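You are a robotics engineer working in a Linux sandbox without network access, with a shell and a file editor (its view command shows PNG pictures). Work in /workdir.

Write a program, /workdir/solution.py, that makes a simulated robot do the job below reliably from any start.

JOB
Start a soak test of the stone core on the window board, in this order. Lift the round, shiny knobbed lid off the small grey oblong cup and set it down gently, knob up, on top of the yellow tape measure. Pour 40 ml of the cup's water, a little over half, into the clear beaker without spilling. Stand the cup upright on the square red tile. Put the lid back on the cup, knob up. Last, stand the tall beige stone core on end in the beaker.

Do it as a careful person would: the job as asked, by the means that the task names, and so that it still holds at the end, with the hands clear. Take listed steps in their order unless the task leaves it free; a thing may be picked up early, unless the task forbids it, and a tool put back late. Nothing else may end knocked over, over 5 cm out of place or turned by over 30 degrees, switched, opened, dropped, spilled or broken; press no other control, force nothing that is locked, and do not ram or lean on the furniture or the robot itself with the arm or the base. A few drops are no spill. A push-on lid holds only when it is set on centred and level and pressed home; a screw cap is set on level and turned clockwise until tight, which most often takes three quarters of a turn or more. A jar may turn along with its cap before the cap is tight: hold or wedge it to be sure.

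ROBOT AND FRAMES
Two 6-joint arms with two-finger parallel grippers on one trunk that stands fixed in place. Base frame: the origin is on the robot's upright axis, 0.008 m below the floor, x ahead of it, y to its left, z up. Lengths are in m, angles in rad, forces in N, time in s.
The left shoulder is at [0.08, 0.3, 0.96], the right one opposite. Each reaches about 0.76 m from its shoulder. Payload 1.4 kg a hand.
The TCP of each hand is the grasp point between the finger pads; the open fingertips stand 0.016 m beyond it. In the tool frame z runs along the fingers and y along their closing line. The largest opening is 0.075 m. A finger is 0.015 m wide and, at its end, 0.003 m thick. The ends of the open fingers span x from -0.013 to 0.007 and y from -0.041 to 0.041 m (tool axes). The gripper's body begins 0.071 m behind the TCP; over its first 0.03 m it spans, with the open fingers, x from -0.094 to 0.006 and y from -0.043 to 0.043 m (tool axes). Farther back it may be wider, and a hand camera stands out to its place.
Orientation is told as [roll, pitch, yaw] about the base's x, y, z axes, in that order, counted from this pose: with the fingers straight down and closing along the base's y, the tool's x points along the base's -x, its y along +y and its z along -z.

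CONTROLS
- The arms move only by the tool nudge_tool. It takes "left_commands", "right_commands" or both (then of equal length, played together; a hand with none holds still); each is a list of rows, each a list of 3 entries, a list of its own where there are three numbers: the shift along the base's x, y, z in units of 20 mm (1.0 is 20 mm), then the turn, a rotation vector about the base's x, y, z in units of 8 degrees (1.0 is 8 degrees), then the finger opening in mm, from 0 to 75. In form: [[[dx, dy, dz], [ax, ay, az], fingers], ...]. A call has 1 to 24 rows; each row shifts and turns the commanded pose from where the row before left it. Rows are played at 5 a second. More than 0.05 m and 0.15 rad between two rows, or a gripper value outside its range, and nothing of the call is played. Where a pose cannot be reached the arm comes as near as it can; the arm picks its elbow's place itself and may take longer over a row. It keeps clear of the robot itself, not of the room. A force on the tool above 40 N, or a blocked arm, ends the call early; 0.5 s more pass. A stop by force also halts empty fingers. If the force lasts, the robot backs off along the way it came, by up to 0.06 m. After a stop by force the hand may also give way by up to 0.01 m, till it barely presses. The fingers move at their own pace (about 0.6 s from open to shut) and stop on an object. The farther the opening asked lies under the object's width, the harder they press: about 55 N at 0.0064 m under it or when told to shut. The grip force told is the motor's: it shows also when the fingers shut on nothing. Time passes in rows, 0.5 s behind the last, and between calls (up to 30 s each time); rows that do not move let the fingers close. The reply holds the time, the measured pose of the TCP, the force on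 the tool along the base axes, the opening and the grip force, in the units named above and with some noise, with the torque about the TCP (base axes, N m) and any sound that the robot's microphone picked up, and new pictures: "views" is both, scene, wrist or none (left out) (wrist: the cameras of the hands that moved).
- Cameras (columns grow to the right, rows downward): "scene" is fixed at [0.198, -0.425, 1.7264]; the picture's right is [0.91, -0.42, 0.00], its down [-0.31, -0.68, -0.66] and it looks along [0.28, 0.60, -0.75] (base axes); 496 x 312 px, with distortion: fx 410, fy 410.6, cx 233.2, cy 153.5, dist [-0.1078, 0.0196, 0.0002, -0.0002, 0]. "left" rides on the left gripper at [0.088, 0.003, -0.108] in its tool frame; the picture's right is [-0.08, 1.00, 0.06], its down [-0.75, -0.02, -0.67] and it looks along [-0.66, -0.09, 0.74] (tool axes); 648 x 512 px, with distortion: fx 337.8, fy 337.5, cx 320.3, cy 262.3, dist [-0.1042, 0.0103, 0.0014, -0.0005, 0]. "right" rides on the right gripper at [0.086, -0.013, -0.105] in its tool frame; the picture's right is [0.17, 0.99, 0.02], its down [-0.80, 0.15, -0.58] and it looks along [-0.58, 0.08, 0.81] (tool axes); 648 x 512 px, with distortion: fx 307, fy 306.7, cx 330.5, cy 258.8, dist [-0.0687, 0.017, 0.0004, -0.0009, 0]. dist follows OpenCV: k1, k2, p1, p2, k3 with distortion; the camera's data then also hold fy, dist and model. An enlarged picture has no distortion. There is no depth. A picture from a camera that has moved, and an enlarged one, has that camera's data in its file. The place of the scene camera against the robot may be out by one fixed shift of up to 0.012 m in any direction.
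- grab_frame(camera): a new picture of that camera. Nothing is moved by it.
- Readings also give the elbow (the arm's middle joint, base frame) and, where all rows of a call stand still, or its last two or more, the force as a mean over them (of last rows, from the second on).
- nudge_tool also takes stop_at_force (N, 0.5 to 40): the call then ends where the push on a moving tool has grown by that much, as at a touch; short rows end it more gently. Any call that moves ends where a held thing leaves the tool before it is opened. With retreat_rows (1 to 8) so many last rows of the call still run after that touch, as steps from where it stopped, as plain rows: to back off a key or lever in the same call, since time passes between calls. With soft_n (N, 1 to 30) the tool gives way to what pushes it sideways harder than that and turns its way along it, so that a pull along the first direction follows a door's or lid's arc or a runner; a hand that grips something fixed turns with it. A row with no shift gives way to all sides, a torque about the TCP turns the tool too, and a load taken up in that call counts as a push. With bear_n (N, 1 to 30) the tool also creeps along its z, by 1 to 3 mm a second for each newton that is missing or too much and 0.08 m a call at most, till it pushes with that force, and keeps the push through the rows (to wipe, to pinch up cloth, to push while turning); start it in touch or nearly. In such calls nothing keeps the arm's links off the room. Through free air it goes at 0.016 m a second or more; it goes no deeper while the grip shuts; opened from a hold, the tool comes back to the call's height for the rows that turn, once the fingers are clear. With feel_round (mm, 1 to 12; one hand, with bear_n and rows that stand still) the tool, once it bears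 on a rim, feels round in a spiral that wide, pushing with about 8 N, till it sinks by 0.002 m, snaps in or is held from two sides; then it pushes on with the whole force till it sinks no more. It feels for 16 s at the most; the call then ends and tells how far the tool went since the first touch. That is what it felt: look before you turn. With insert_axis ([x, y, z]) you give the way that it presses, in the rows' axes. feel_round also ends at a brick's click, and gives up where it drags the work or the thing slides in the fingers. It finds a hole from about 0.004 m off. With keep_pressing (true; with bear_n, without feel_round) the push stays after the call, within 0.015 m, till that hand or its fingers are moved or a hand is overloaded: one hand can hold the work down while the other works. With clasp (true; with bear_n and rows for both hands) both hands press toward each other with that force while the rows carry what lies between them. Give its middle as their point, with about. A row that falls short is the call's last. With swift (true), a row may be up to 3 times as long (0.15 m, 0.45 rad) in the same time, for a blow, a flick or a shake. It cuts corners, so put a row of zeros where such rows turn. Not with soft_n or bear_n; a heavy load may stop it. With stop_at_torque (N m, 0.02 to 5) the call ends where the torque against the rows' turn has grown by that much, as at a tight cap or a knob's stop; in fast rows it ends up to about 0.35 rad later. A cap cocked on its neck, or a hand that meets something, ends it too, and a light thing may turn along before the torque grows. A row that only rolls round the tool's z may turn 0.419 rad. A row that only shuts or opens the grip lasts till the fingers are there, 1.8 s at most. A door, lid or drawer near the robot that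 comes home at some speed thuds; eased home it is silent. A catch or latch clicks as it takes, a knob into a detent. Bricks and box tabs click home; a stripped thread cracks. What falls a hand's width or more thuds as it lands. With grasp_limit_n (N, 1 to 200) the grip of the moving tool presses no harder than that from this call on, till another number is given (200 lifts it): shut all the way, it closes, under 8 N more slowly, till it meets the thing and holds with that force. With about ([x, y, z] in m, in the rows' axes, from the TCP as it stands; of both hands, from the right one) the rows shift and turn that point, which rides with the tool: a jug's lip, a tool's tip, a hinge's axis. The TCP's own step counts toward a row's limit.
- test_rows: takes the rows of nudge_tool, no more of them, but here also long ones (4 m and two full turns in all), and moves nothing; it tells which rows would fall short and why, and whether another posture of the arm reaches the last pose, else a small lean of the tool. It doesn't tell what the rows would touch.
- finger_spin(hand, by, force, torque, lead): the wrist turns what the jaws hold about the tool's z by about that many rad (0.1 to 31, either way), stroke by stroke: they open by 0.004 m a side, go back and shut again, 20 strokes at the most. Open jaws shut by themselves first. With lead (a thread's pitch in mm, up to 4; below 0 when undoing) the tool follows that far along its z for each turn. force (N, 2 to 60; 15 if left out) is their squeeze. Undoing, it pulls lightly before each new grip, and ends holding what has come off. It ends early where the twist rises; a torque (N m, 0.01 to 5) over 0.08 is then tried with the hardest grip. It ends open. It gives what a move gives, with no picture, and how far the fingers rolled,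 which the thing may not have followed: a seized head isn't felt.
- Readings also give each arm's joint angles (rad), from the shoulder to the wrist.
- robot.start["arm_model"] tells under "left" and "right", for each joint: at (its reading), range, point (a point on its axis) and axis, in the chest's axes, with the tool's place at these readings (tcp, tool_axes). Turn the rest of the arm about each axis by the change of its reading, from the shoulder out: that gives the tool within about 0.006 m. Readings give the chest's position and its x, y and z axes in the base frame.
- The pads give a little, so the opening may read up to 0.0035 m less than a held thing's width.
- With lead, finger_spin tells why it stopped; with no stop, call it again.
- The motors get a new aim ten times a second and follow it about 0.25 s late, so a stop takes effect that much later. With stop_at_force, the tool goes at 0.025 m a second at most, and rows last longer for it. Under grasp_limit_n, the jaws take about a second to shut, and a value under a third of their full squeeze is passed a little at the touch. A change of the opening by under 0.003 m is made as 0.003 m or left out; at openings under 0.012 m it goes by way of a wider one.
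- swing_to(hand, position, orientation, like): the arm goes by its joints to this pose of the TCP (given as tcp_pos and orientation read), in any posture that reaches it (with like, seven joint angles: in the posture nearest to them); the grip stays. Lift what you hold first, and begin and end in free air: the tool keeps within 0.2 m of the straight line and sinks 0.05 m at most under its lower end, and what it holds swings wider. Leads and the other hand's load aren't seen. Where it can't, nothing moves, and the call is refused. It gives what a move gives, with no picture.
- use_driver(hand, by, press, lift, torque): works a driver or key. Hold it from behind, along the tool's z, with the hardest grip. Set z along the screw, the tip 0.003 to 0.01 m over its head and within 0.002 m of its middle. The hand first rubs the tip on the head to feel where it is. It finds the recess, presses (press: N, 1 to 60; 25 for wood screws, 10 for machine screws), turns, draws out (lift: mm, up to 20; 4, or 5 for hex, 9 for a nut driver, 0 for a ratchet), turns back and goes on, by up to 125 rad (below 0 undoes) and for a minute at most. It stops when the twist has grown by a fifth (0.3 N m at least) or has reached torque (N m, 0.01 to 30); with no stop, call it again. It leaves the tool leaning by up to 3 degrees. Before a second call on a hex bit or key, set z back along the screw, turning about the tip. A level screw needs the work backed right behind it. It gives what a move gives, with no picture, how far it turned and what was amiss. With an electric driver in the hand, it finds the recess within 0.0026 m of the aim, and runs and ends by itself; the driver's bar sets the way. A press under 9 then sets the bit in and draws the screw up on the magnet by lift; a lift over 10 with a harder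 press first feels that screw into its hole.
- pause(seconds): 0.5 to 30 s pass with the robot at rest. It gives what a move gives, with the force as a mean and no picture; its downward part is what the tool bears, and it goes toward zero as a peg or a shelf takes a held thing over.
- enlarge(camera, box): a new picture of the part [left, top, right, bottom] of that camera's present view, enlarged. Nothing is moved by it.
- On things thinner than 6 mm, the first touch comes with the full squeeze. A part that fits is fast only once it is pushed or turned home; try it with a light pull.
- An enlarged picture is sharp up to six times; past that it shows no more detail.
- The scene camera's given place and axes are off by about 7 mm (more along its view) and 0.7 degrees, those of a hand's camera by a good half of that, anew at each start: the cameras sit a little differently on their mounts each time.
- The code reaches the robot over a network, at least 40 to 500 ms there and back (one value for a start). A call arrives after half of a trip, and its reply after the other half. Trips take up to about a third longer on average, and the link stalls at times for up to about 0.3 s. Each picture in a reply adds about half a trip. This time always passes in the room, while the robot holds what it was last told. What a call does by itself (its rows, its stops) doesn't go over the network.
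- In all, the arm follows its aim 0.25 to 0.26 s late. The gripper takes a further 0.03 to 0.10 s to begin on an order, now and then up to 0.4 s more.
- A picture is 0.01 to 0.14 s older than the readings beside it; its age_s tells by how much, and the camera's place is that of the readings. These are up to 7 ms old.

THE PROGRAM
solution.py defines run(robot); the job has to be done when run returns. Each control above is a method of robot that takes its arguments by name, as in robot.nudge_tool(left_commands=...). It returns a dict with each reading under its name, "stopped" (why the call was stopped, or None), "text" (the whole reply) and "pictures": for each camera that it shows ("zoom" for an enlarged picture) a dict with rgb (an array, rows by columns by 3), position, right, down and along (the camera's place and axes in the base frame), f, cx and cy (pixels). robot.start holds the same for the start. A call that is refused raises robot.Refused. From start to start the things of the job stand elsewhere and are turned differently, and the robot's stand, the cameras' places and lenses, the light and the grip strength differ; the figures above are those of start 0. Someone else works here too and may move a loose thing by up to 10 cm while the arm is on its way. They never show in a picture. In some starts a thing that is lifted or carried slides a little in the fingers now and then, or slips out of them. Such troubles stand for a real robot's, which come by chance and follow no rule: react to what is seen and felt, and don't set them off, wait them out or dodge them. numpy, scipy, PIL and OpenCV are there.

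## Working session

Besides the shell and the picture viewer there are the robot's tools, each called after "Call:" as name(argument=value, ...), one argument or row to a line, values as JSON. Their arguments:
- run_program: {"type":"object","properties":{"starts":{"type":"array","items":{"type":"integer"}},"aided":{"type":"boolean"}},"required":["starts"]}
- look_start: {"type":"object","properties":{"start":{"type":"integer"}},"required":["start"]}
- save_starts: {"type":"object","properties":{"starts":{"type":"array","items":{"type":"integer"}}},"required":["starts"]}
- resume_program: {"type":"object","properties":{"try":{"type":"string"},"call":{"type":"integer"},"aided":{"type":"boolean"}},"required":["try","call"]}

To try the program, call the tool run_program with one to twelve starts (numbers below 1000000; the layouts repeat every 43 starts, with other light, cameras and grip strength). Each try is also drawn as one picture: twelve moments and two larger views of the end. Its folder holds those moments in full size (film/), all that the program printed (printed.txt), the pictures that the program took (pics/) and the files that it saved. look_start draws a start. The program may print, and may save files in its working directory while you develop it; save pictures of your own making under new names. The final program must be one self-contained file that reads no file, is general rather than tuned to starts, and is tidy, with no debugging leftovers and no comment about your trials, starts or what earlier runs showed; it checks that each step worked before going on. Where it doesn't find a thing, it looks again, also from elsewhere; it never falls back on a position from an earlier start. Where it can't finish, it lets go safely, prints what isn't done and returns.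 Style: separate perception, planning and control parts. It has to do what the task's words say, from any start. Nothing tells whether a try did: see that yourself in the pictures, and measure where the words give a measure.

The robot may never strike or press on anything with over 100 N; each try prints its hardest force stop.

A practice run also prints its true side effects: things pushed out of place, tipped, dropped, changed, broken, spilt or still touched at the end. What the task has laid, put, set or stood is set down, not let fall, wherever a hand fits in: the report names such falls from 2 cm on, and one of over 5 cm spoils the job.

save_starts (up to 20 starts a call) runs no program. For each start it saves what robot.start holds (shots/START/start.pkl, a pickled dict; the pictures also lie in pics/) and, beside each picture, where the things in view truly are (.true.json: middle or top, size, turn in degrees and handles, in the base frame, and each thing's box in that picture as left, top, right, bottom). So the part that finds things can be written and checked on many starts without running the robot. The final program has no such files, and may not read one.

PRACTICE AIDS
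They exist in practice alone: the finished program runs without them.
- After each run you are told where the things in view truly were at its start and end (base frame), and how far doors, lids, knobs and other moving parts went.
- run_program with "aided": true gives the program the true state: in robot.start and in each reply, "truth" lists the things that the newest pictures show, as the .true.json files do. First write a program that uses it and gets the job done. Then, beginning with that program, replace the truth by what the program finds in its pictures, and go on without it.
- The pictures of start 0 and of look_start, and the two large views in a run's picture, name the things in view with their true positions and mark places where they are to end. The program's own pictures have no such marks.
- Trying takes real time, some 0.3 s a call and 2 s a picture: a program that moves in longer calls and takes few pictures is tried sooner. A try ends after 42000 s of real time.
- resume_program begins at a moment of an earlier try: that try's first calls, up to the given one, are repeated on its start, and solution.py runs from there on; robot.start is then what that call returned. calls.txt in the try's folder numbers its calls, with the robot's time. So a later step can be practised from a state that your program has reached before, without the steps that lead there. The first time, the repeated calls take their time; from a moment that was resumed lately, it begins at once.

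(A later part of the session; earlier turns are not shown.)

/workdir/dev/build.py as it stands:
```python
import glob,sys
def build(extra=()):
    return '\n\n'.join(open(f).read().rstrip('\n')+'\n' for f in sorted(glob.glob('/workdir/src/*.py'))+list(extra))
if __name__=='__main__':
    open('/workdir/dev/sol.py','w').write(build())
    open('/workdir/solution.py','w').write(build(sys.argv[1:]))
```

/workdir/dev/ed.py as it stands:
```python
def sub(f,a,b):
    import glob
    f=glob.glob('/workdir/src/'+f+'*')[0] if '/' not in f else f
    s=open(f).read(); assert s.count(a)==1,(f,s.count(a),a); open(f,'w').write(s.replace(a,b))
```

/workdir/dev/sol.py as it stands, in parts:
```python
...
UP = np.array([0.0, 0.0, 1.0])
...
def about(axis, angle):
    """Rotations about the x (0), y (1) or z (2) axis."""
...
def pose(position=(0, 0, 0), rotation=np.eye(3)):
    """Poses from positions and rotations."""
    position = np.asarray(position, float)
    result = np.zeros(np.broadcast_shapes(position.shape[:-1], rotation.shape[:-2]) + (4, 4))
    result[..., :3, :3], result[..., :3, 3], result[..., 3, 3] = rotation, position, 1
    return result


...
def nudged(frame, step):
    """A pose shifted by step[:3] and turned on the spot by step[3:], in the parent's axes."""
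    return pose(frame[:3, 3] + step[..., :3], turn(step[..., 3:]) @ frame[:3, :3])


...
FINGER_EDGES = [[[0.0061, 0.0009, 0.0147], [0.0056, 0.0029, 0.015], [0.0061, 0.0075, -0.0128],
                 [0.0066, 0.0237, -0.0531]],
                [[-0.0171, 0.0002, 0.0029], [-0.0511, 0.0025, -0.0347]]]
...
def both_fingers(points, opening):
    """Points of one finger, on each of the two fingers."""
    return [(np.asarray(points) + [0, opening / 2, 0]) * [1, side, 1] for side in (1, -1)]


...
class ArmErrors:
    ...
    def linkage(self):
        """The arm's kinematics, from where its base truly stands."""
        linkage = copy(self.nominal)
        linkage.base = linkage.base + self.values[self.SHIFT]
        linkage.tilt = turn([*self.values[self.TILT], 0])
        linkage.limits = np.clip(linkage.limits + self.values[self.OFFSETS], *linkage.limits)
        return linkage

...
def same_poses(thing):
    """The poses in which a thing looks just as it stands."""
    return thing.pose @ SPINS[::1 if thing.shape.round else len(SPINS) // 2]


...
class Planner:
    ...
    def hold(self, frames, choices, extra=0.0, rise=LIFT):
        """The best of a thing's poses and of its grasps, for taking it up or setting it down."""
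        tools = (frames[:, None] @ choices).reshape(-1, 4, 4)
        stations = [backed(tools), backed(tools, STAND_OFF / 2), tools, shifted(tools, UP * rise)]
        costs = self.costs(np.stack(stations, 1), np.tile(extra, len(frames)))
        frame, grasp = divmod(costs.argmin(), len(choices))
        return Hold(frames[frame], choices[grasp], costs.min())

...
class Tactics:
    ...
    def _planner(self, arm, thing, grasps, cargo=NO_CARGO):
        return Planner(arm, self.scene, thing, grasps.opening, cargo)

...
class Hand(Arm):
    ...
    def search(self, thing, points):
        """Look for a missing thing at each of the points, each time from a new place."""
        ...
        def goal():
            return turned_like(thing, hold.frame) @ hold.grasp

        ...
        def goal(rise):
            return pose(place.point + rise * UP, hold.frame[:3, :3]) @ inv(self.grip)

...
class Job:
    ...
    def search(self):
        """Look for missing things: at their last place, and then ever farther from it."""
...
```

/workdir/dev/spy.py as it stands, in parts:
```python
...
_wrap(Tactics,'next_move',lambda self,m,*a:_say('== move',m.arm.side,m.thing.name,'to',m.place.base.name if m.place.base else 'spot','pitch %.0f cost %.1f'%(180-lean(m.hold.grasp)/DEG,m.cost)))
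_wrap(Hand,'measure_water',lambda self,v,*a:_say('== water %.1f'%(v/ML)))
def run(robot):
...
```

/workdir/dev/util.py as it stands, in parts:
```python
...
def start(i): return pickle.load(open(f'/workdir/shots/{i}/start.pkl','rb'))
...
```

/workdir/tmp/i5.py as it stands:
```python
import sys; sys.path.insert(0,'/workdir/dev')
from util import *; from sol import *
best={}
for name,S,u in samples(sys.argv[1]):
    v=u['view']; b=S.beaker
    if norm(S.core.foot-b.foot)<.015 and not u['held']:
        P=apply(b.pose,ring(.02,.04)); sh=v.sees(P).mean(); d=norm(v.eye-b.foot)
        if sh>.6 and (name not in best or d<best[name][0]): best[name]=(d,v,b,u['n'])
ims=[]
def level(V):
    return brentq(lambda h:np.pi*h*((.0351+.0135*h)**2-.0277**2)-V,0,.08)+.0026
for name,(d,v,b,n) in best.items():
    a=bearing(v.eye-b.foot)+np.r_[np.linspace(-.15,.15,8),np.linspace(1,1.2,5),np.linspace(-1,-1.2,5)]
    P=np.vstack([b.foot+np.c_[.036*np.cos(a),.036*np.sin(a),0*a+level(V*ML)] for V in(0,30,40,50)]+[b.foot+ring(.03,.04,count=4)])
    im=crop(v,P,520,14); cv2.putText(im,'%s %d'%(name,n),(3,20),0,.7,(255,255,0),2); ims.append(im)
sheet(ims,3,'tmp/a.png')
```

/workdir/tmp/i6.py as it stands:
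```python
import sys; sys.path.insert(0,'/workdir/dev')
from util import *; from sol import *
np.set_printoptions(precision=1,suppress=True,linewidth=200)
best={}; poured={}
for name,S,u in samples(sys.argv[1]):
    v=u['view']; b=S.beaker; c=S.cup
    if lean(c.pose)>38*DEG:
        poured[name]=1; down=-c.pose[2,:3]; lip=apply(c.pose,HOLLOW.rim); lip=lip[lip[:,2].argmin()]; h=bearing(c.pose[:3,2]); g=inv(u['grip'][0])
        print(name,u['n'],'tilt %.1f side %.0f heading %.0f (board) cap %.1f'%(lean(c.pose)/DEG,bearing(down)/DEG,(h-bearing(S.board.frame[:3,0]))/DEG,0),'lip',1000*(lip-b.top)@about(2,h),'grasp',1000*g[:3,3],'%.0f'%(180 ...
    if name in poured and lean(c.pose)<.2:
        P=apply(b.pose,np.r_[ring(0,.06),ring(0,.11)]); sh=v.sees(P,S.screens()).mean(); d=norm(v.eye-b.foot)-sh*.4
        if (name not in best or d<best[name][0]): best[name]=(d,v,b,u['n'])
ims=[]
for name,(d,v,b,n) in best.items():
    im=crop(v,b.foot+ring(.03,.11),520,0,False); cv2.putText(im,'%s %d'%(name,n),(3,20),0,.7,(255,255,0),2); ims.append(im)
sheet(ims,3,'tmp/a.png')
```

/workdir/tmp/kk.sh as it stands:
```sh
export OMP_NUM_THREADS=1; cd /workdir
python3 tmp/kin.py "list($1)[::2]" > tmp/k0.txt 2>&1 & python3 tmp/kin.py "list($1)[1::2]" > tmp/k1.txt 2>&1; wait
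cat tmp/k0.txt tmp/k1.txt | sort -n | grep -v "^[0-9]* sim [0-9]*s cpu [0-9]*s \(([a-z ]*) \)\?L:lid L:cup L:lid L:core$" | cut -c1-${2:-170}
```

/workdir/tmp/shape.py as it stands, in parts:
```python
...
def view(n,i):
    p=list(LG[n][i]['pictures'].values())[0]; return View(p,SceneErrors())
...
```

```bash
cd /workdir && cat > tmp/e5.py <<'EOF'
import sys; sys.path.insert(0,'dev')
from ed import sub
sub('30','''        return cls(frame, shown, np.minimum(weights, 1).mean(), np.linalg.eigvals(shares).real.min())''',
'''        support = np.linalg.eigvals(shares).real.min()
        return cls(frame, shown, np.minimum(weights, 1).mean(), support)''')
sub('35','''    chains = [chain for edges in FINGER_EDGES for chain in both_fingers(edges, view.posture.opening)]''',
'''    opening = view.posture.opening
    chains = [chain for edges in FINGER_EDGES for chain in both_fingers(edges, opening)]''')
sub('35','''"""Pairs of views, with the first one's rays to spots and the second one's pixels of them."""''',
'''"""Pairs of views, with rays of the first and pixels of the second to the same spots."""''')
sub('50','''        base, height = self.linkage.base, max(start[2, 3], goal[2, 3]) + lift
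        outward = [(end[:3, 3] - base) * [1, 1, 0] for end in (start, goal)]
        first, second = (
            pose(end[:3, 3] + UP * max(height - end[2, 3], 0) + out * min(radius / norm(out) - 1, 0),
                 about(2, ease * np.arcsin(end[:3, 1] @ out / norm(out))) @ end[:3, :3])
            for end, out in zip((start, goal), outward))
''','''        def drawn_in(end):
            out = (end[:3, 3] - base) * [1, 1, 0]
            shift = UP * max(height - end[2, 3], 0) + out * min(radius / norm(out) - 1, 0)
            return nudged(end, np.r_[shift, UP * ease * np.arcsin(end[:3, 1] @ out / norm(out))])

        base, height = self.linkage.base, max(start[2, 3], goal[2, 3]) + lift
        first, second = drawn_in(start), drawn_in(goal)
''')
sub('50','''            holds = {arm: self._planner(arm, thing, grasps).hold(same_poses(thing), grasps.tools, use)
''','''            frames = same_poses(thing)
            holds = {arm: self._planner(arm, thing, grasps).hold(frames, grasps.tools, use)
''')
EOF
python3 tmp/e5.py; python3 dev/build.py dev/spy.py; bash tmp/kk.sh "range(0,33,3)"
```

```text
0 sim 220s cpu 8s L:lid R:cup L:cup L:lid L:core
3 sim 197s cpu 9s L:lid L:cup* L:cup L:lid L:core
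6 sim 254s cpu 8s L:lid R:cup L:cup L:lid R:core L:core
```

Call:
run_program(
  starts=[21,25,28,30,31,62,56,66],
  aided=true,
)

```text
start 21: the program ran to its end; ended at 235 s after 163 calls; force stops 0; side effects: none; picture: runs/021_start21/film.png
truly, at the start (base frame, m): plug middle [0.462, 0.069, 0.944], turned -3.0 degrees; tape measure middle [0.338, 0.181, 0.882], turned 94.0 degrees; gauging cup middle [0.462, 0.069, 0.893], turned -3.0 degrees; test beaker middle [0.43, 0.25, 0.901], turned 18.0 degrees; lifted quarry tile middle [0.426, 0.448, 0.866], turned -93.0 degrees; stone core middle [0.519, -0.027, 0.928], turned -82.0 degrees; tape measure hook middle [0.336, 0.221, 0.868], slid to -0.0 (shut 0.0, open 0.071); yellow card middle [0.343, -0.066, 0.857], its own corners [[0.316, -0.04, 0.856], [0.32, -0.095, 0.856], [0.37, -0.091, 0.856], [0.366, -0.037, 0.856]], 100% lying open; laser level head middle [0.385, 0.705, 1.011], turned to 0.0 degrees (shut 0.0, open 360.0); laser level middle [0.381, 0.706, 0.976], turned -100.0 degrees; scrap of red barrier tape middle [0.445, -0.112, 0.861], its own corners [[0.364, -0.111, 0.856], [0.381, -0.16, 0.86], [0.525, -0.113, 0.858], [0.511, -0.065, 0.856]], 81% lying open
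truly, at the end (base frame, m): plug middle [0.427, 0.447, 0.964], turned 32.0 degrees; tape measure middle [0.338, 0.181, 0.882], turned 94.0 degrees; gauging cup middle [0.427, 0.447, 0.913], turned 50.0 degrees; test beaker middle [0.43, 0.25, 0.901], turned 18.0 degrees; lifted quarry tile middle [0.426, 0.448, 0.866], turned -93.0 degrees; stone core middle [0.434, 0.252, 0.932], turned -91.0 degrees; tape measure hook middle [0.336, 0.221, 0.868], slid to -0.0 (shut 0.0, open 0.071); laser level head middle [0.385, 0.705, 1.011], turned to 0.0 degrees (shut 0.0, open 360.0); laser level middle [0.381, 0.706, 0.976], turned -100.0 degrees
truly, parts that move: tape measure hook slides from 0 (shut) to 71 (open) mm: -0 at the start, -0 to -0 on the way, -0 at the end; laser level head turns from 0 (shut) to 360 (open) degrees: 0 at the start, 0 to 0 on the way, 0 at the end; front window right casement turns from 0 (shut) to 75 (open) degrees: 0 at the start, 0 to 0 on the way, 0 at the end; laser level power button slides from 0 (shut) to 3 (open) mm: -0 at the start, -0 to -0 on the way, -0 at the end
Done: find the things
Done: set the lid on the tape measure
Poured 31.4 ml of 70.6 ml.
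Trouble: too little water was poured
Poured 38.1 ml of 70.6 ml.
Done: pour 40 ml into the beaker and stand the cup on the tile
Done: put the lid back on the cup
Done: stand the core in the beaker
Done: check that all still stands in its place

start 25: the program ran to its end; ended at 252 s after 137 calls; force stops 0; side effects: none; picture: runs/021_start25/film.png
truly, at the start (base frame, m): plug middle [0.413, 0.06, 0.963], turned -110.0 degrees; tape measure middle [0.384, 0.218, 0.901], turned -57.0 degrees; gauging cup middle [0.413, 0.06, 0.912], turned -110.0 degrees; test beaker middle [0.548, 0.144, 0.919], turned -10.0 degrees; lifted quarry tile middle [0.431, 0.387, 0.884], turned 144.0 degrees; stone core middle [0.549, -0.032, 0.947], turned -164.0 degrees; scrap of red barrier tape middle [0.496, -0.183, 0.88], its own corners [[0.415, -0.181, 0.874], [0.431, -0.231, 0.878], [0.576, -0.186, 0.877], [0.563, -0.139, 0.874]], 81% lying open; laser level middle [0.449, 0.635, 0.995], turned -101.0 degrees; laser level head middle [0.454, 0.634, 1.029], turned to 0.0 degrees (shut 0.0, open 360.0); offcut of red cord middle [0.435, 0.752, 0.879]
truly, at the end (base frame, m): plug middle [0.436, 0.389, 0.983], turned -61.0 degrees; tape measure middle [0.384, 0.217, 0.901], turned -57.0 degrees; gauging cup middle [0.435, 0.388, 0.932], turned 10.0 degrees; test beaker middle [0.548, 0.144, 0.919], turned -10.0 degrees; lifted quarry tile middle [0.431, 0.387, 0.884], turned 144.0 degrees; stone core middle [0.549, 0.142, 0.951], turned -149.0 degrees; laser level head middle [0.454, 0.634, 1.029], turned to 0.0 degrees (shut 0.0, open 360.0); laser level middle [0.449, 0.635, 0.995], turned -101.0 degrees; yellow card middle [0.395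, -0.135, 0.875], its own corners [[0.369, -0.109, 0.874], [0.372, -0.164, 0.874], [0.422, -0.162, 0.874], [0.419, -0.107, 0.875]], 100% lying open; scrap of red barrier tape middle [0.496, -0.183, 0.88], its own corners [[0.415, -0.181, 0.874], [0.431, -0.231, 0.878], [0.576, -0.186, 0.877], [0.563, -0.139, 0.874]], 81% lying open
truly, parts that move: laser level head turns from 0 (shut) to 360 (open) degrees: 0 at the start, 0 to 0 on the way, 0 at the end; tape measure hook slides from 0 (shut) to 73 (open) mm: -0 at the start, -0 to -0 on the way, -0 at the end; laser level power button slides from 0 (shut) to 3 (open) mm: -0 at the start, -0 to -0 on the way, -0 at the end; front window right casement turns from 0 (shut) to 75 (open) degrees: 0 at the start, 0 to 0 on the way, 0 at the end
Done: find the things
Done: set the lid on the tape measure
Poured 35.3 ml of 74.5 ml.
Done: pour 40 ml into the beaker and stand the cup on the tile
Done: put the lid back on the cup
Done: stand the core in the beaker
Done: check that all still stands in its place

start 28: the program ran to its end; ended at 284 s after 165 calls; force stops 0; side effects: none; picture: runs/021_start28/film.png
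truly, at the start (base frame, m): plug middle [0.584, 0.001, 0.953], turned -20.0 degrees; tape measure middle [0.686, 0.155, 0.893], turned 155.0 degrees; gauging cup middle [0.584, 0.001, 0.902], turned -139.0 degrees; test beaker middle [0.518, 0.243, 0.91], turned -96.0 degrees; lifted quarry tile middle [0.531, 0.422, 0.875], turned 44.0 degrees; stone core middle [0.698, -0.03, 0.937], turned 29.0 degrees; yellow card middle [0.563, -0.093, 0.866], its own corners [[0.535, -0.069, 0.865], [0.541, -0.124, 0.865], [0.591, -0.118, 0.865], [0.585, -0.063, 0.865]], 100% lying open; scrap of red barrier tape middle [0.667, -0.134, 0.871], its own corners [[0.586, -0.138, 0.865], [0.605, -0.186, 0.869], [0.747, -0.131, 0.867], [0.73, -0.085, 0.865]], 81% lying open; tape measure hook middle [0.647, 0.173, 0.878], slid to -0.0 (shut 0.0, open 0.075); laser level power button middle [0.496, 0.687, 0.907], slid to -0.0 (shut 0.0, open 0.003)
truly, at the end (base frame, m): plug middle [0.534, 0.422, 0.973], turned 14.0 degrees; tape measure middle [0.686, 0.155, 0.893], turned 155.0 degrees; gauging cup middle [0.534, 0.422, 0.922], turned -170.0 degrees; test beaker middle [0.521, 0.242, 0.91], turned -97.0 degrees; lifted quarry tile middle [0.531, 0.422, 0.875], turned 44.0 degrees; stone core middle [0.528, 0.241, 0.941], turned 27.0 degrees; laser level power button middle [0.496, 0.687, 0.907], slid to -0.0 (shut 0.0, open 0.003); laser level middle [0.563, 0.679, 0.986], turned -97.0 degrees
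truly, parts that move: tape measure hook slides from 0 (shut) to 75 (open) mm: -0 at the start, -0 to -0 on the way, -0 at the end; laser level power button slides from 0 (shut) to 3 (open) mm: -0 at the start, -0 to -0 on the way, -0 at the end; laser level head turns from 0 (shut) to 360 (open) degrees: 0 at the start, 0 to 0 on the way, 0 at the end; front window right casement turns from 0 (shut) to 75 (open) degrees: 0 at the start, 0 to 0 on the way, 0 at the end
Done: find the things
Done: set the lid on the tape measure
Poured 38.9 ml of 71.3 ml.
Done: pour 40 ml into the beaker and stand the cup on the tile
Done: put the lid back on the cup
Done: stand the core in the beaker
Done: check that all still stands in its place

start 30: the program ran to its end; ended at 222 s after 129 calls; force stops 0; side effects: none; picture: runs/021_start30/film.png
truly, at the start (base frame, m): plug middle [0.415, 0.114, 0.949], turned 109.0 degrees; tape measure middle [0.386, 0.23, 0.886], turned 171.0 degrees; gauging cup middle [0.415, 0.114, 0.898], turned 109.0 degrees; test beaker middle [0.549, 0.234, 0.905], turned -105.0 degrees; lifted quarry tile middle [0.423, 0.377, 0.87], turned 167.0 degrees; stone core middle [0.585, 0.035, 0.933], turned 103.0 degrees; tape measure hook middle [0.347, 0.236, 0.872], slid to -0.0 (shut 0.0, open 0.069); yellow card middle [0.427, -0.115, 0.861], its own corners [[0.399, -0.09, 0.86], [0.405, -0.145, 0.86], [0.455, -0.139, 0.86], [0.449, -0.085, 0.861]], 100% lying open; scrap of red barrier tape middle [0.53, -0.157, 0.866], its own corners [[0.45, -0.16, 0.86], [0.468, -0.208, 0.864], [0.611, -0.155, 0.863], [0.594, -0.108, 0.86]], 81% lying open; laser level middle [0.434, 0.657, 0.981], turned -98.0 degrees
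truly, at the end (base frame, m): plug middle [0.423, 0.38, 0.969], turned 149.0 degrees; tape measure middle [0.386, 0.23, 0.886], turned 171.0 degrees; gauging cup middle [0.424, 0.379, 0.918], turned -170.0 degrees; test beaker middle [0.549, 0.234, 0.905], turned -105.0 degrees; lifted quarry tile middle [0.423, 0.377, 0.87], turned 167.0 degrees; stone core middle [0.551, 0.234, 0.937], turned 113.0 degrees; laser level head middle [0.439, 0.657, 1.015], turned to 0.0 degrees (shut 0.0, open 360.0); laser level middle [0.434, 0.657, 0.981], turned -98.0 degrees
truly, parts that move: tape measure hook slides from 0 (shut) to 69 (open) mm: -0 at the start, -0 to -0 on the way, -0 at the end; laser level head turns from 0 (shut) to 360 (open) degrees: 0 at the start, 0 to 0 on the way, 0 at the end; laser level power button slides from 0 (shut) to 3 (open) mm: -0 at the start, -0 to -0 on the way, -0 at the end; front window right casement turns from 0 (shut) to 75 (open) degrees: 0 at the start, 0 to 0 on the way, 0 at the end
Done: find the things
Done: set the lid on the tape measure
Poured 41.9 ml of 72.9 ml.
Done: pour 40 ml into the beaker and stand the cup on the tile
Done: put the lid back on the cup
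Done: stand the core in the beaker
Done: check that all still stands in its place

start 31: the program ran to its end; ended at 249 s after 138 calls; force stops 0; side effects: none; picture: runs/021_start31/film.png
truly, at the start (base frame, m): plug middle [0.472, -0.059, 0.951], turned -176.0 degrees; tape measure middle [0.485, 0.045, 0.89], turned -14.0 degrees; gauging cup middle [0.472, -0.059, 0.9], turned -176.0 degrees; test beaker middle [0.425, 0.161, 0.908], turned -18.0 degrees; lifted quarry tile middle [0.486, 0.315, 0.873], turned 179.0 degrees; stone core middle [0.424, -0.174, 0.935], turned -84.0 degrees; yellow card middle [0.353, -0.2, 0.864], its own corners [[0.33, -0.171, 0.863], [0.326, -0.226, 0.863], [0.376, -0.229, 0.863], [0.38, -0.174, 0.863]], 100% lying open; scrap of red barrier tape middle [0.448, -0.26, 0.869], its own corners [[0.368, -0.248, 0.863], [0.377, -0.299, 0.867], [0.527, -0.272, 0.865], [0.519, -0.223, 0.863]], 81% lying open; laser level middle [0.496, 0.559, 0.984], turned -108.0 degrees
truly, at the end (base frame, m): plug middle [0.488, 0.315, 0.971], turned -125.0 degrees; tape measure middle [0.485, 0.045, 0.89], turned -14.0 degrees; gauging cup middle [0.489, 0.317, 0.92], turned 179.0 degrees; test beaker middle [0.425, 0.161, 0.908], turned -18.0 degrees; lifted quarry tile middle [0.486, 0.315, 0.873], turned 179.0 degrees; stone core middle [0.43, 0.159, 0.939], turned -54.0 degrees; laser level middle [0.496, 0.559, 0.984], turned -108.0 degrees; yellow card middle [0.353, -0.2, 0.864], its own corners [[0.33, -0.171, 0.863], [0.326, -0.226, 0.863], [0.376, -0.229, 0.863], [0.38, -0.174, 0.863]], 100% lying open; scrap of red barrier tape middle [0.448, -0.26, 0.869], its own corners [[0.368, -0.248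, 0.863], [0.377, -0.299, 0.867], [0.527, -0.272, 0.865], [0.519, -0.223, 0.863]], 81% lying open
truly, parts that move: laser level head turns from 0 (shut) to 360 (open) degrees: 0 at the start, 0 to 0 on the way, 0 at the end; laser level power button slides from 0 (shut) to 3 (open) mm: -0 at the start, -0 to -0 on the way, -0 at the end; front window left casement turns from 0 (shut) to 75 (open) degrees: 0 at the start, 0 to 0 on the way, 0 at the end; front window right casement turns from 0 (shut) to 75 (open) degrees: 0 at the start, 0 to 0 on the way, 0 at the end
Done: find the things
Done: set the lid on the tape measure
Poured 41.2 ml of 72.1 ml.
Done: pour 40 ml into the beaker and stand the cup on the tile
Done: put the lid back on the cup
Done: stand the core in the beaker
Done: check that all still stands in its place

start 62: the program ran to its end; ended at 201 s after 141 calls; force stops 0; side effects: none; picture: runs/021_start62/film.png
truly, at the start (base frame, m): plug middle [0.402, -0.035, 0.95], turned -11.0 degrees; tape measure middle [0.359, 0.125, 0.888], turned -122.0 degrees; gauging cup middle [0.402, -0.035, 0.899], turned -11.0 degrees; test beaker middle [0.476, 0.082, 0.906], turned -33.0 degrees; lifted quarry tile middle [0.463, 0.309, 0.871], turned -20.0 degrees; stone core middle [0.507, -0.039, 0.934], turned 41.0 degrees; scrap of red barrier tape middle [0.443, -0.217, 0.867], its own corners [[0.363, -0.209, 0.862], [0.375, -0.26, 0.865], [0.523, -0.226, 0.864], [0.513, -0.177, 0.862]], 83% lying open; yellow card middle [0.346, -0.163, 0.862], its own corners [[0.322, -0.135, 0.862], [0.321, -0.19, 0.862], [0.371, -0.191, 0.862], [0.372, -0.136, 0.862]], 100% lying open; laser level middle [0.453, 0.602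, 0.982], turned -105.0 degrees; offcut of red cord middle [0.462, 0.704, 0.866]
truly, at the end (base frame, m): plug middle [0.466, 0.308, 0.97], turned 38.0 degrees; tape measure middle [0.359, 0.125, 0.888], turned -122.0 degrees; gauging cup middle [0.466, 0.308, 0.919], turned 1.0 degrees; test beaker middle [0.476, 0.084, 0.906], turned -32.0 degrees; lifted quarry tile middle [0.463, 0.309, 0.871], turned -20.0 degrees; stone core middle [0.478, 0.08, 0.938], turned 21.0 degrees; laser level middle [0.453, 0.602, 0.982], turned -105.0 degrees; yellow card middle [0.346, -0.163, 0.862], its own corners [[0.322, -0.135, 0.862], [0.321, -0.19, 0.862], [0.371, -0.191, 0.862], [0.372, -0.136, 0.862]], 100% lying open; scrap of red barrier tape middle [0.443, -0.217, 0.867], its own corners [[0.363, -0.209, 0.863], [0.375, -0.259, 0.865], [0.523, -0.225, 0.865], [0.513, -0.176, 0.862]], 84% lying open
truly, parts that move: tape measure hook slides from 0 (shut) to 71 (open) mm: -0 at the start, -0 to -0 on the way, -0 at the end; laser level head turns from 0 (shut) to 360 (open) degrees: 0 at the start, 0 to 0 on the way, 0 at the end; front window left casement turns from 0 (shut) to 75 (open) degrees: 0 at the start, 0 to 0 on the way, 0 at the end; laser level power button slides from 0 (shut) to 3 (open) mm: -0 at the start, -0 to -0 on the way, -0 at the end; front window right casement turns from 0 (shut) to 75 (open) degrees: 0 at the start, 0 to 0 on the way, 0 at the end
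Done: find the things
Done: set the lid on the tape measure
Poured 41.1 ml of 71.3 ml.
Done: pour 40 ml into the beaker and stand the cup on the tile
Done: put the lid back on the cup
Done: stand the core in the beaker
Done: check that all still stands in its place

start 56: the program ran to its end; ended at 258 s after 152 calls; force stops 0; side effects: none; picture: runs/021_start56/film.png
truly, at the start (base frame, m): plug middle [0.543, 0.042, 0.947], turned 6.0 degrees; tape measure middle [0.414, 0.128, 0.885], turned 177.0 degrees; gauging cup middle [0.543, 0.042, 0.896], turned 6.0 degrees; test beaker middle [0.514, 0.296, 0.904], turned 28.0 degrees; lifted quarry tile middle [0.442, 0.425, 0.869], turned -88.0 degrees; stone core middle [0.53, -0.037, 0.931], turned -164.0 degrees; tape measure hook middle [0.374, 0.131, 0.871], slid to -0.0 (shut 0.0, open 0.07); laser level middle [0.434, 0.658, 0.979], turned -100.0 degrees; yellow card middle [0.396, -0.113, 0.86], its own corners [[0.369, -0.088, 0.859], [0.373, -0.143, 0.859], [0.423, -0.139, 0.859], [0.419, -0.084, 0.859]], 100% lying open; scrap of red barrier tape middle [0.498, -0.16, 0.864], its own corners [[0.417, -0.159, 0.859], [0.433, -0.208, 0.863], [0.578, -0.161, 0.861], [0.563, -0.113, 0.859]], 81% lying open
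truly, at the end (base frame, m): plug middle [0.445, 0.426, 0.967], turned -4.0 degrees; tape measure middle [0.414, 0.128, 0.885], turned 177.0 degrees; gauging cup middle [0.446, 0.426, 0.916], turned 40.0 degrees; test beaker middle [0.514, 0.296, 0.904], turned 28.0 degrees; lifted quarry tile middle [0.442, 0.425, 0.869], turned -88.0 degrees; stone core middle [0.518, 0.292, 0.935], turned -124.0 degrees; laser level head middle [0.439, 0.657, 1.014], turned to 0.0 degrees (shut 0.0, open 360.0); laser level middle [0.434, 0.658, 0.979], turned -100.0 degrees; offcut of red cord middle [0.434, 0.758, 0.864]; yellow card middle [0.396, -0.113, 0.86], its own corners [[0.369, -0.088, 0.859], [0.373, -0.143, 0.859], [0.423, -0.139, 0.859], [0.419, -0.084, 0.859]], 100% lying open
truly, parts that move: tape measure hook slides from 0 (shut) to 70 (open) mm: -0 at the start, -0 to -0 on the way, -0 at the end; front window right casement turns from 0 (shut) to 75 (open) degrees: 0 at the start, 0 to 0 on the way, 0 at the end; laser level head turns from 0 (shut) to 360 (open) degrees: 0 at the start, 0 to 0 on the way, 0 at the end; front window left casement turns from 0 (shut) to 75 (open) degrees: 0 at the start, 0 to 0 on the way, 0 at the end
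Done: find the things
Done: set the lid on the tape measure
Poured 41.7 ml of 69.8 ml.
Done: pour 40 ml into the beaker and stand the cup on the tile
Done: put the lid back on the cup
Done: stand the core in the beaker
Done: check that all still stands in its place

start 66: the program ran to its end; ended at 331 s after 250 calls; force stops 0; side effects: tape was pushed out of place; picture: runs/021_start66/film.png
truly, at the start (base frame, m): plug middle [0.541, -0.007, 0.95], turned -91.0 degrees; tape measure middle [0.575, 0.121, 0.888], turned -14.0 degrees; gauging cup middle [0.541, -0.007, 0.899], turned -91.0 degrees; test beaker middle [0.539, 0.23, 0.907], turned -39.0 degrees; lifted quarry tile middle [0.613, 0.45, 0.871], turned 4.0 degrees; stone core middle [0.663, -0.053, 0.934], turned 103.0 degrees; yellow card middle [0.498, -0.113, 0.862], its own corners [[0.474, -0.085, 0.862], [0.472, -0.14, 0.862], [0.522, -0.142, 0.862], [0.524, -0.087, 0.862]], 100% lying open; scrap of red barrier tape middle [0.594, -0.17, 0.867], its own corners [[0.514, -0.161, 0.862], [0.525, -0.211, 0.866], [0.674, -0.179, 0.864], [0.664, -0.131, 0.862]], 81% lying open; laser level middle [0.616, 0.65, 0.982], turned -106.0 degrees; laser level head middle [0.621, 0.648, 1.016], turned to 0.0 degrees (shut 0.0, open 360.0)
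truly, at the end (base frame, m): plug middle [0.618, 0.451, 0.97], turned -52.0 degrees; tape measure middle [0.552, 0.174, 0.888], turned 18.0 degrees; gauging cup middle [0.617, 0.451, 0.919], turned 39.0 degrees; test beaker middle [0.533, 0.25, 0.907], turned -53.0 degrees; lifted quarry tile middle [0.613, 0.45, 0.871], turned 4.0 degrees; stone core middle [0.538, 0.011, 0.89], turned -162.0 degrees; laser level head middle [0.621, 0.648, 1.016], turned to 0.0 degrees (shut 0.0, open 360.0)
truly, parts that move: laser level head turns from 0 (shut) to 360 (open) degrees: 0 at the start, 0 to 0 on the way, 0 at the end; laser level power button slides from 0 (shut) to 3 (open) mm: -0 at the start, -0 to -0 on the way, -0 at the end; front window right casement turns from 0 (shut) to 75 (open) degrees: 0 at the start, 0 to 0 on the way, 0 at the end
Done: find the things
Done: set the lid on the tape measure
Poured 36.0 ml of 72.1 ml.
Done: pour 40 ml into the beaker and stand the cup on the tile
Done: put the lid back on the cup
Trouble: the left arm stopped: stopped in row 7 (left hand): the held thing left the tool; the commanded pose is now the measured one
Trouble: the core can't be found
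Trouble: the core can't be found
Trouble: the core can't be found
Trouble: the core can't be found
Trouble: the core can't be found
Trouble: the core can't be found
Trouble: the core can't be found
NOT done: stand the core in the beaker
NOT done: check that all still stands in its place
```

```bash
cd /workdir; export OMP_NUM_THREADS=1; for s in 21 25 28 30 31 62 56; do echo "== $s"; grep -n "!!" runs/021_start$s/trace.txt | cut -c1-200; done; n=$(grep -n "STOPPED" runs/021_start66/trace.txt | head -1 | cut -d: -f1); sed -n "$((n-24)),$((n+12))p" runs/021_start66/trace.txt | cut -c1-330; (python3 tmp/s1.py 21 "[21,25,28,30]" & python3 tmp/s1.py 21 "[31,62,56,66]"; wait) >/dev/null 2>&1; python3 tmp/i6.py "21_*"
```

```text
== 21
== 25
== 28
== 30
== 31
== 62
== 56
[131 189s]    mv l 1 at [604 456 984] err [ 2.5 -0.   3.3] [ 0.7 -0.8  0. ] open 33.0
[132 191s]    mv l 8 at [ 557  439 1033] err [ 1.8  0.5 -3.3] [ 0.2  0.2 -0.3] open 33.0
[132 191s] >> left inspect lid cpu 21
[133 191s]    look +lid 100/83 [0.6 0.1 0.8] +cup 71/87 [1.2 0.6 0.9] +tile 47/95 [0.3 0.1 1.4]
[133 191s]      vs truth lid [-6  7  1] cup [-7  7  1] tile [-7  6  2]
[133 191s] == move left core to beaker pitch 80 cost 1.1
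[133 191s] >> left take core cpu 22
[134 196s]    mv l 17 at [ 593  -35 1001] err [-3.3 -2.   3.2] [-0.1 -0.2  0. ] open 70.0
[135 196s]      align False [0. 0. 0.] [0. 0. 0.]
[135 196s]    look +core 72/97 [-0.6  2.1 -0.4]
[135 196s]      vs truth core [-2  8  0]
[136 198s]    mv l 10 at [661 -45 990] err [-1.8 -1.3  4.3] [-0.6 -0.2 -0. ] open 70.0
[137 198s]      align False [0. 0. 0.] [0. 0. 0.]
[137 198s]    look +core 68/97 [-0.5 -0.7 -0.3]
[137 198s]      vs truth core [-3  7  0]
[138 199s]    mv l 1 at [660 -46 989] err [ 1.1 -0.   0. ] [ 0.1 -0.   0. ] open 70.0
[139 200s]    mv l 1 at [660 -46 989] err [ 0.3 -0.9  0.3] [ 0.1 -0.  -0.2] open 55.4
[140 202s]    mv l 4 at [660 -46 989] err [ 0.8  1.1 -0.8] [ 0.6  0.3 -0.2] open 55.4
[141 203s]    mv l 5 at [ 660  -46 1014] err [  1.4   1.1 -12.1] [ 1.1  1.1 -0.2] open 55.4
[142 203s]      align False [0. 0. 0.] [0. 0. 0.]
[142 203s]    look H:core 70/97 [-0.2 -0.5 -1.2][ 0.1  0.3 -0.2]
[142 203s]      vs truth core [-3  8  0] tilt 1.6/1
[143 206s] !! TRUE MOVE tape measure [0.575, 0.121, 0.888] [0.552, 0.174, 0.888] 0
[143 206s] !! TRUE MOVE test beaker [0.539, 0.23, 0.907] [0.533, 0.25, 0.907] 0
[143 206s] !! STOPPED stopped in row 7 (left hand): the held thing left the tool; the commanded pose is now the measured one ['time_s: 205.9', 'stopped in row 7 (left hand): the held thing left the tool; the commanded pose is now the measured one']
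[143 206s] !! TROUBLE in take the left arm stopped: stopped in row 7 (left hand): the held thing left the tool; the commanded pose is now the measured one
[143 206s] >> left back_off cpu 22
[144 207s]    mv l 1 at [ 665  -47 1146] err [-0.3  0.3  5.8] [-0.5 -0.7 -0.1] open 70.3
[145 210s]    mv l 12 at [ 596  -35 1145] err [ 1.8 -1.3 -6.8] [0.3 0.6 0.1] open 70.3
[146 213s]    mv l 8 at [ 514   37 1088] err [-1.1  1.1  2.8] [-0.4 -0.3  0.1] open 70.3
[147 213s]    look
[147 213s]      vs truth
[148 215s]    mv l 5 at [ 491   56 1036] err [-0.4  0.8 -3.9] [-0.1  0.5  0.3] open 70.3
[149 215s]      align True [-0.5 -0.1 -0.9] [ 0.1  0.2 -0. ]
[149 215s]    look ?tape 81/33 [-3.1 -4.2 -0. ]
[149 215s]      vs truth
[150 217s]    mv l 4 at [ 459   48 1011] err [-0.   1.  -3.1] [ 0.3  0.7 -0.1] open 70.3
21_21 59 tilt 44.8 side -44 heading -75 (board) cap 0.0 lip [ 7.7 -0.4 52.6] grasp [13.8  0.  57.6] 50
21_21 91 tilt 52.9 side -45 heading -81 (board) cap 0.0 lip [ 6.3  0.9 43.7] grasp [14.5  0.  57.4] 50
21_25 61 tilt 45.8 side -58 heading -75 (board) cap 0.0 lip [ 6.8  0.9 54.5] grasp [12.9  0.5 56.4] 49
21_28 88 tilt 42.7 side -49 heading -82 (board) cap 0.0 lip [ 9.8  0.4 61.4] grasp [14.4  0.  57.8] 50
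21_30 58 tilt 46.8 side 58 heading 86 (board) cap 0.0 lip [ 5.6 -1.  50.9] grasp [-19.5   0.   66.4] 30
21_31 63 tilt 44.4 side -45 heading -68 (board) cap 0.0 lip [ 8.   0.7 56.6] grasp [16.   0.  55.7] 50
21_56 80 tilt 45.2 side -45 heading -84 (board) cap 0.0 lip [ 6.4  0.9 55.6] grasp [-2.3  0.5 60.4] 49
21_62 61 tilt 44.6 side -46 heading -99 (board) cap 0.0 lip [ 9.1  0.2 60.3] grasp [15.1  0.  57.1] 50
21_66 92 tilt 44.2 side -45 heading -70 (board) cap 0.0 lip [ 7.6 -0.2 60.1] grasp [15.1  0.  57.9] 50
```

View /workdir/runs/021_start66/film.png

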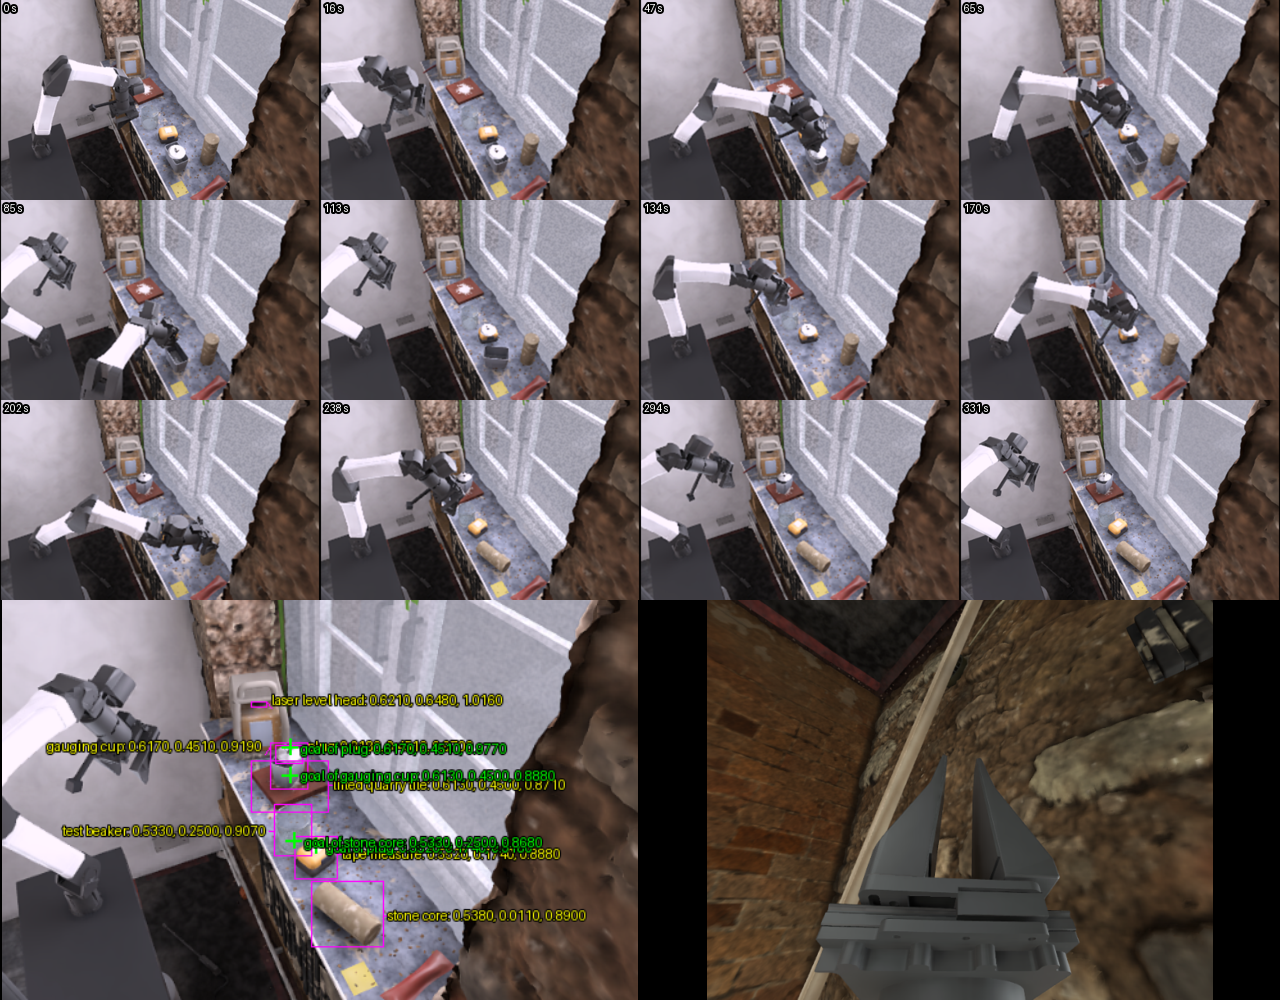

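```bash
cd /workdir && export OMP_NUM_THREADS=1; python3 - <<'EOF'
import glob,re
n=0
for f in sorted(glob.glob('runs/01[0-7]*/trace.txt')+glob.glob('runs/02*/trace.txt')):
    sec=None; o=[]; n+=1
    for l in open(f):
        m=re.search(r'>> (\w+) (take|put|pour) ?(\w*)',l)
        if m:
            sec=m.group(2)
            if sec=='take': th=m.group(1)[0]+':'+m.group(3); k=0
        if ' look H:' in l: k+=1
        if 'TROUBLE in' in l and ('left the tool' in l or 'slipped' in l) and 'inspect' not in l: o.append((th,sec,'looks',k))
    if o: print(f[5:-10],o)
print(n)
EOF
cat > tmp/p1.py <<'EOF'
import sys,pickle,glob; sys.path.insert(0,'/workdir/dev')
from util import *; from sol import *
import re
np.set_printoptions(precision=1,suppress=True,linewidth=200)
for d in sorted(sum([glob.glob('runs/%03d_*'%n) for n in eval(sys.argv[1])],[])):
    L=open(d+'/trace.txt').read().split('\n'); W=[l.split()[-1] for l in L if '== water' in l]
    for i,l in enumerate(L):
        if re.search(r'mv . 24 ',l) and any('pour' in x for x in L[i-22:i]) and any(re.search(r'tilt [45]\d',x) for x in L[i-8:i]):
            T=[x for x in L[i-8:i] if 'vs truth' in x][-1]; t=lambda x:int(re.search(r' (\d+)s\]',x).group(1))
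            print(d[5:],W,re.search(r'tilt \S+',T).group(0),'dt',t(l)-t(L[i-1]),'settles',sum('mv' in x for x in L[L.index(T):i]),'before',[x for x in L[:i] if ' mv ' in x][-1].split('err')[1][:-10],'after',l.split('err')[1][:-10])
EOF
python3 tmp/p1.py "[20,21]"; python3 tmp/i5.py "21_*"
```

```text
010_start27 [('l:core', 'put', 'looks', 1), ('l:core', 'put', 'looks', 1)]
011_start2 [('l:core', 'take', 'looks', 0)]
014_start2 [('l:lid', 'take', 'looks', 0)]
014_start26 [('l:lid', 'take', 'looks', 0), ('l:lid', 'take', 'looks', 0)]
014_start8 [('l:lid', 'take', 'looks', 1)]
014_start9 [('l:lid', 'take', 'looks', 0)]
020_start15 [('l:core', 'take', 'looks', 0)]
021_start66 [('l:core', 'take', 'looks', 1)]
57
020_start15 ['71.3', '31.7'] tilt 44.6/45 dt 5 settles 0 before  [ 1.2 -1.1  0.9] [-0.3 -0.2  0.1] after  [ 1.6 -0.2 -2. ] [ 0.4 -0.2  0.3]
020_start16 ['72.1', '35.4'] tilt 46.6/46 dt 6 settles 0 before  [1.2 0.1 2.8] [-0.1 -0.6  0. ] after  [1.5 1.  1.1] [ 0.4 -0.5  0.1]
020_start18 ['72.1', '30.2'] tilt 44.4/45 dt 6 settles 1 before  [-0.8  0.  -0.5] [ 0.1  0.1 -0. ] after  [0.8 0.3 4.1] [ 0.2 -0.6  0.1]
020_start20 ['72.9', '31.0'] tilt 44.4/45 dt 6 settles 0 before  [ 0.5 -1.   3.5] [-0.3 -0.3  0.1] after  [1.2 1.3 2. ] [ 0.5 -0.4  0.3]
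020_start22 ['73.7', '35.4'] tilt 44.5/46 dt 6 settles 0 before  [ 1.7 -0.4  0.1] [-0.1 -0.1  0.1] after  [1.9 1.4 3.4] [ 0.2 -0.7 -0. ]
020_start24 ['72.1', '30.2'] tilt 44.6/45 dt 6 settles 0 before  [ 1.5 -0.4  2.1] [-0.2 -0.1  0.1] after  [ 2.2 -0.8  3. ] [-0.  -0.3 -0.2]
020_start57 ['72.9', '31.0'] tilt 44.2/45 dt 6 settles 0 before  [ 1.6 -0.3  1.9] [-0.5 -0.3  0.3] after  [ 2.3 -1.   6.2] [-0.3 -1.3  0.3]
021_start21 ['70.6', '39.2', '32.5'] tilt 44.8/42 dt 6 settles 0 before  [-1.  -1.5 -3.1] [-0.6  0.2  0.1] after  [-1.  -0.4  0.1] [-0.2 -0.1 -0.1]
021_start21 ['70.6', '39.2', '32.5'] tilt 52.9/51 dt 6 settles 0 before  [-0.5  0.4 -0.3] [-0.4 -0.1  0.3] after  [ 0.   0.8 -0. ] [ 0.2  0.2 -0.2]
021_start25 ['74.5', '39.2'] tilt 45.8/44 dt 7 settles 0 before  [ 0.3 -0.5  0.6] [-0.4 -0.5  0.2] after  [1.4 0.  4.6] [ 0.2 -0.6  0.1]
021_start28 ['71.3', '32.5'] tilt 42.7/42 dt 6 settles 1 before  [-1.1 -0.5 -3.6] [ 0.1  0.5 -0.2] after  [ 1.3 -0.4 -2.4] [0.1 0.1 0.2]
021_start30 ['72.9', '31.0'] tilt 46.8/47 dt 6 settles 0 before  [ 1.  -1.3 -1.6] [ 0.  -0.3  0. ] after  [ 0.9 -0.8  6.3] [-0.3 -0.9 -0.3]
021_start31 ['72.1', '31.0'] tilt 44.4/45 dt 7 settles 0 before  [ 0.3 -1.4  1.1] [-0.5 -0.2 -0.1] after  [ 2.1  0.5 -0.1] [ 0.3 -0.1  0.2]
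021_start56 ['69.8', '28.0'] tilt 45.2/46 dt 7 settles 0 before  [0.6 0.2 0.7] [-0.1 -0.3 -0. ] after  [2.2 0.5 2.2] [ 0.1 -0.6  0.1]
021_start62 ['71.3', '30.2'] tilt 44.6/45 dt 5 settles 2 before  [ 0.7  0.9 -1.2] [ 0.1  0.1 -0. ] after  [ 1.8 -0.1  0.8] [-0.  -0.5 -0.1]
021_start66 ['72.1', '36.2'] tilt 44.2/43 dt 5 settles 1 before  [-1.1 -0.6 -1.3] [ 0.1  0.3 -0.2] after  [-0.1 -1.2 -0.2] [0.1 0.4 0.1]
```

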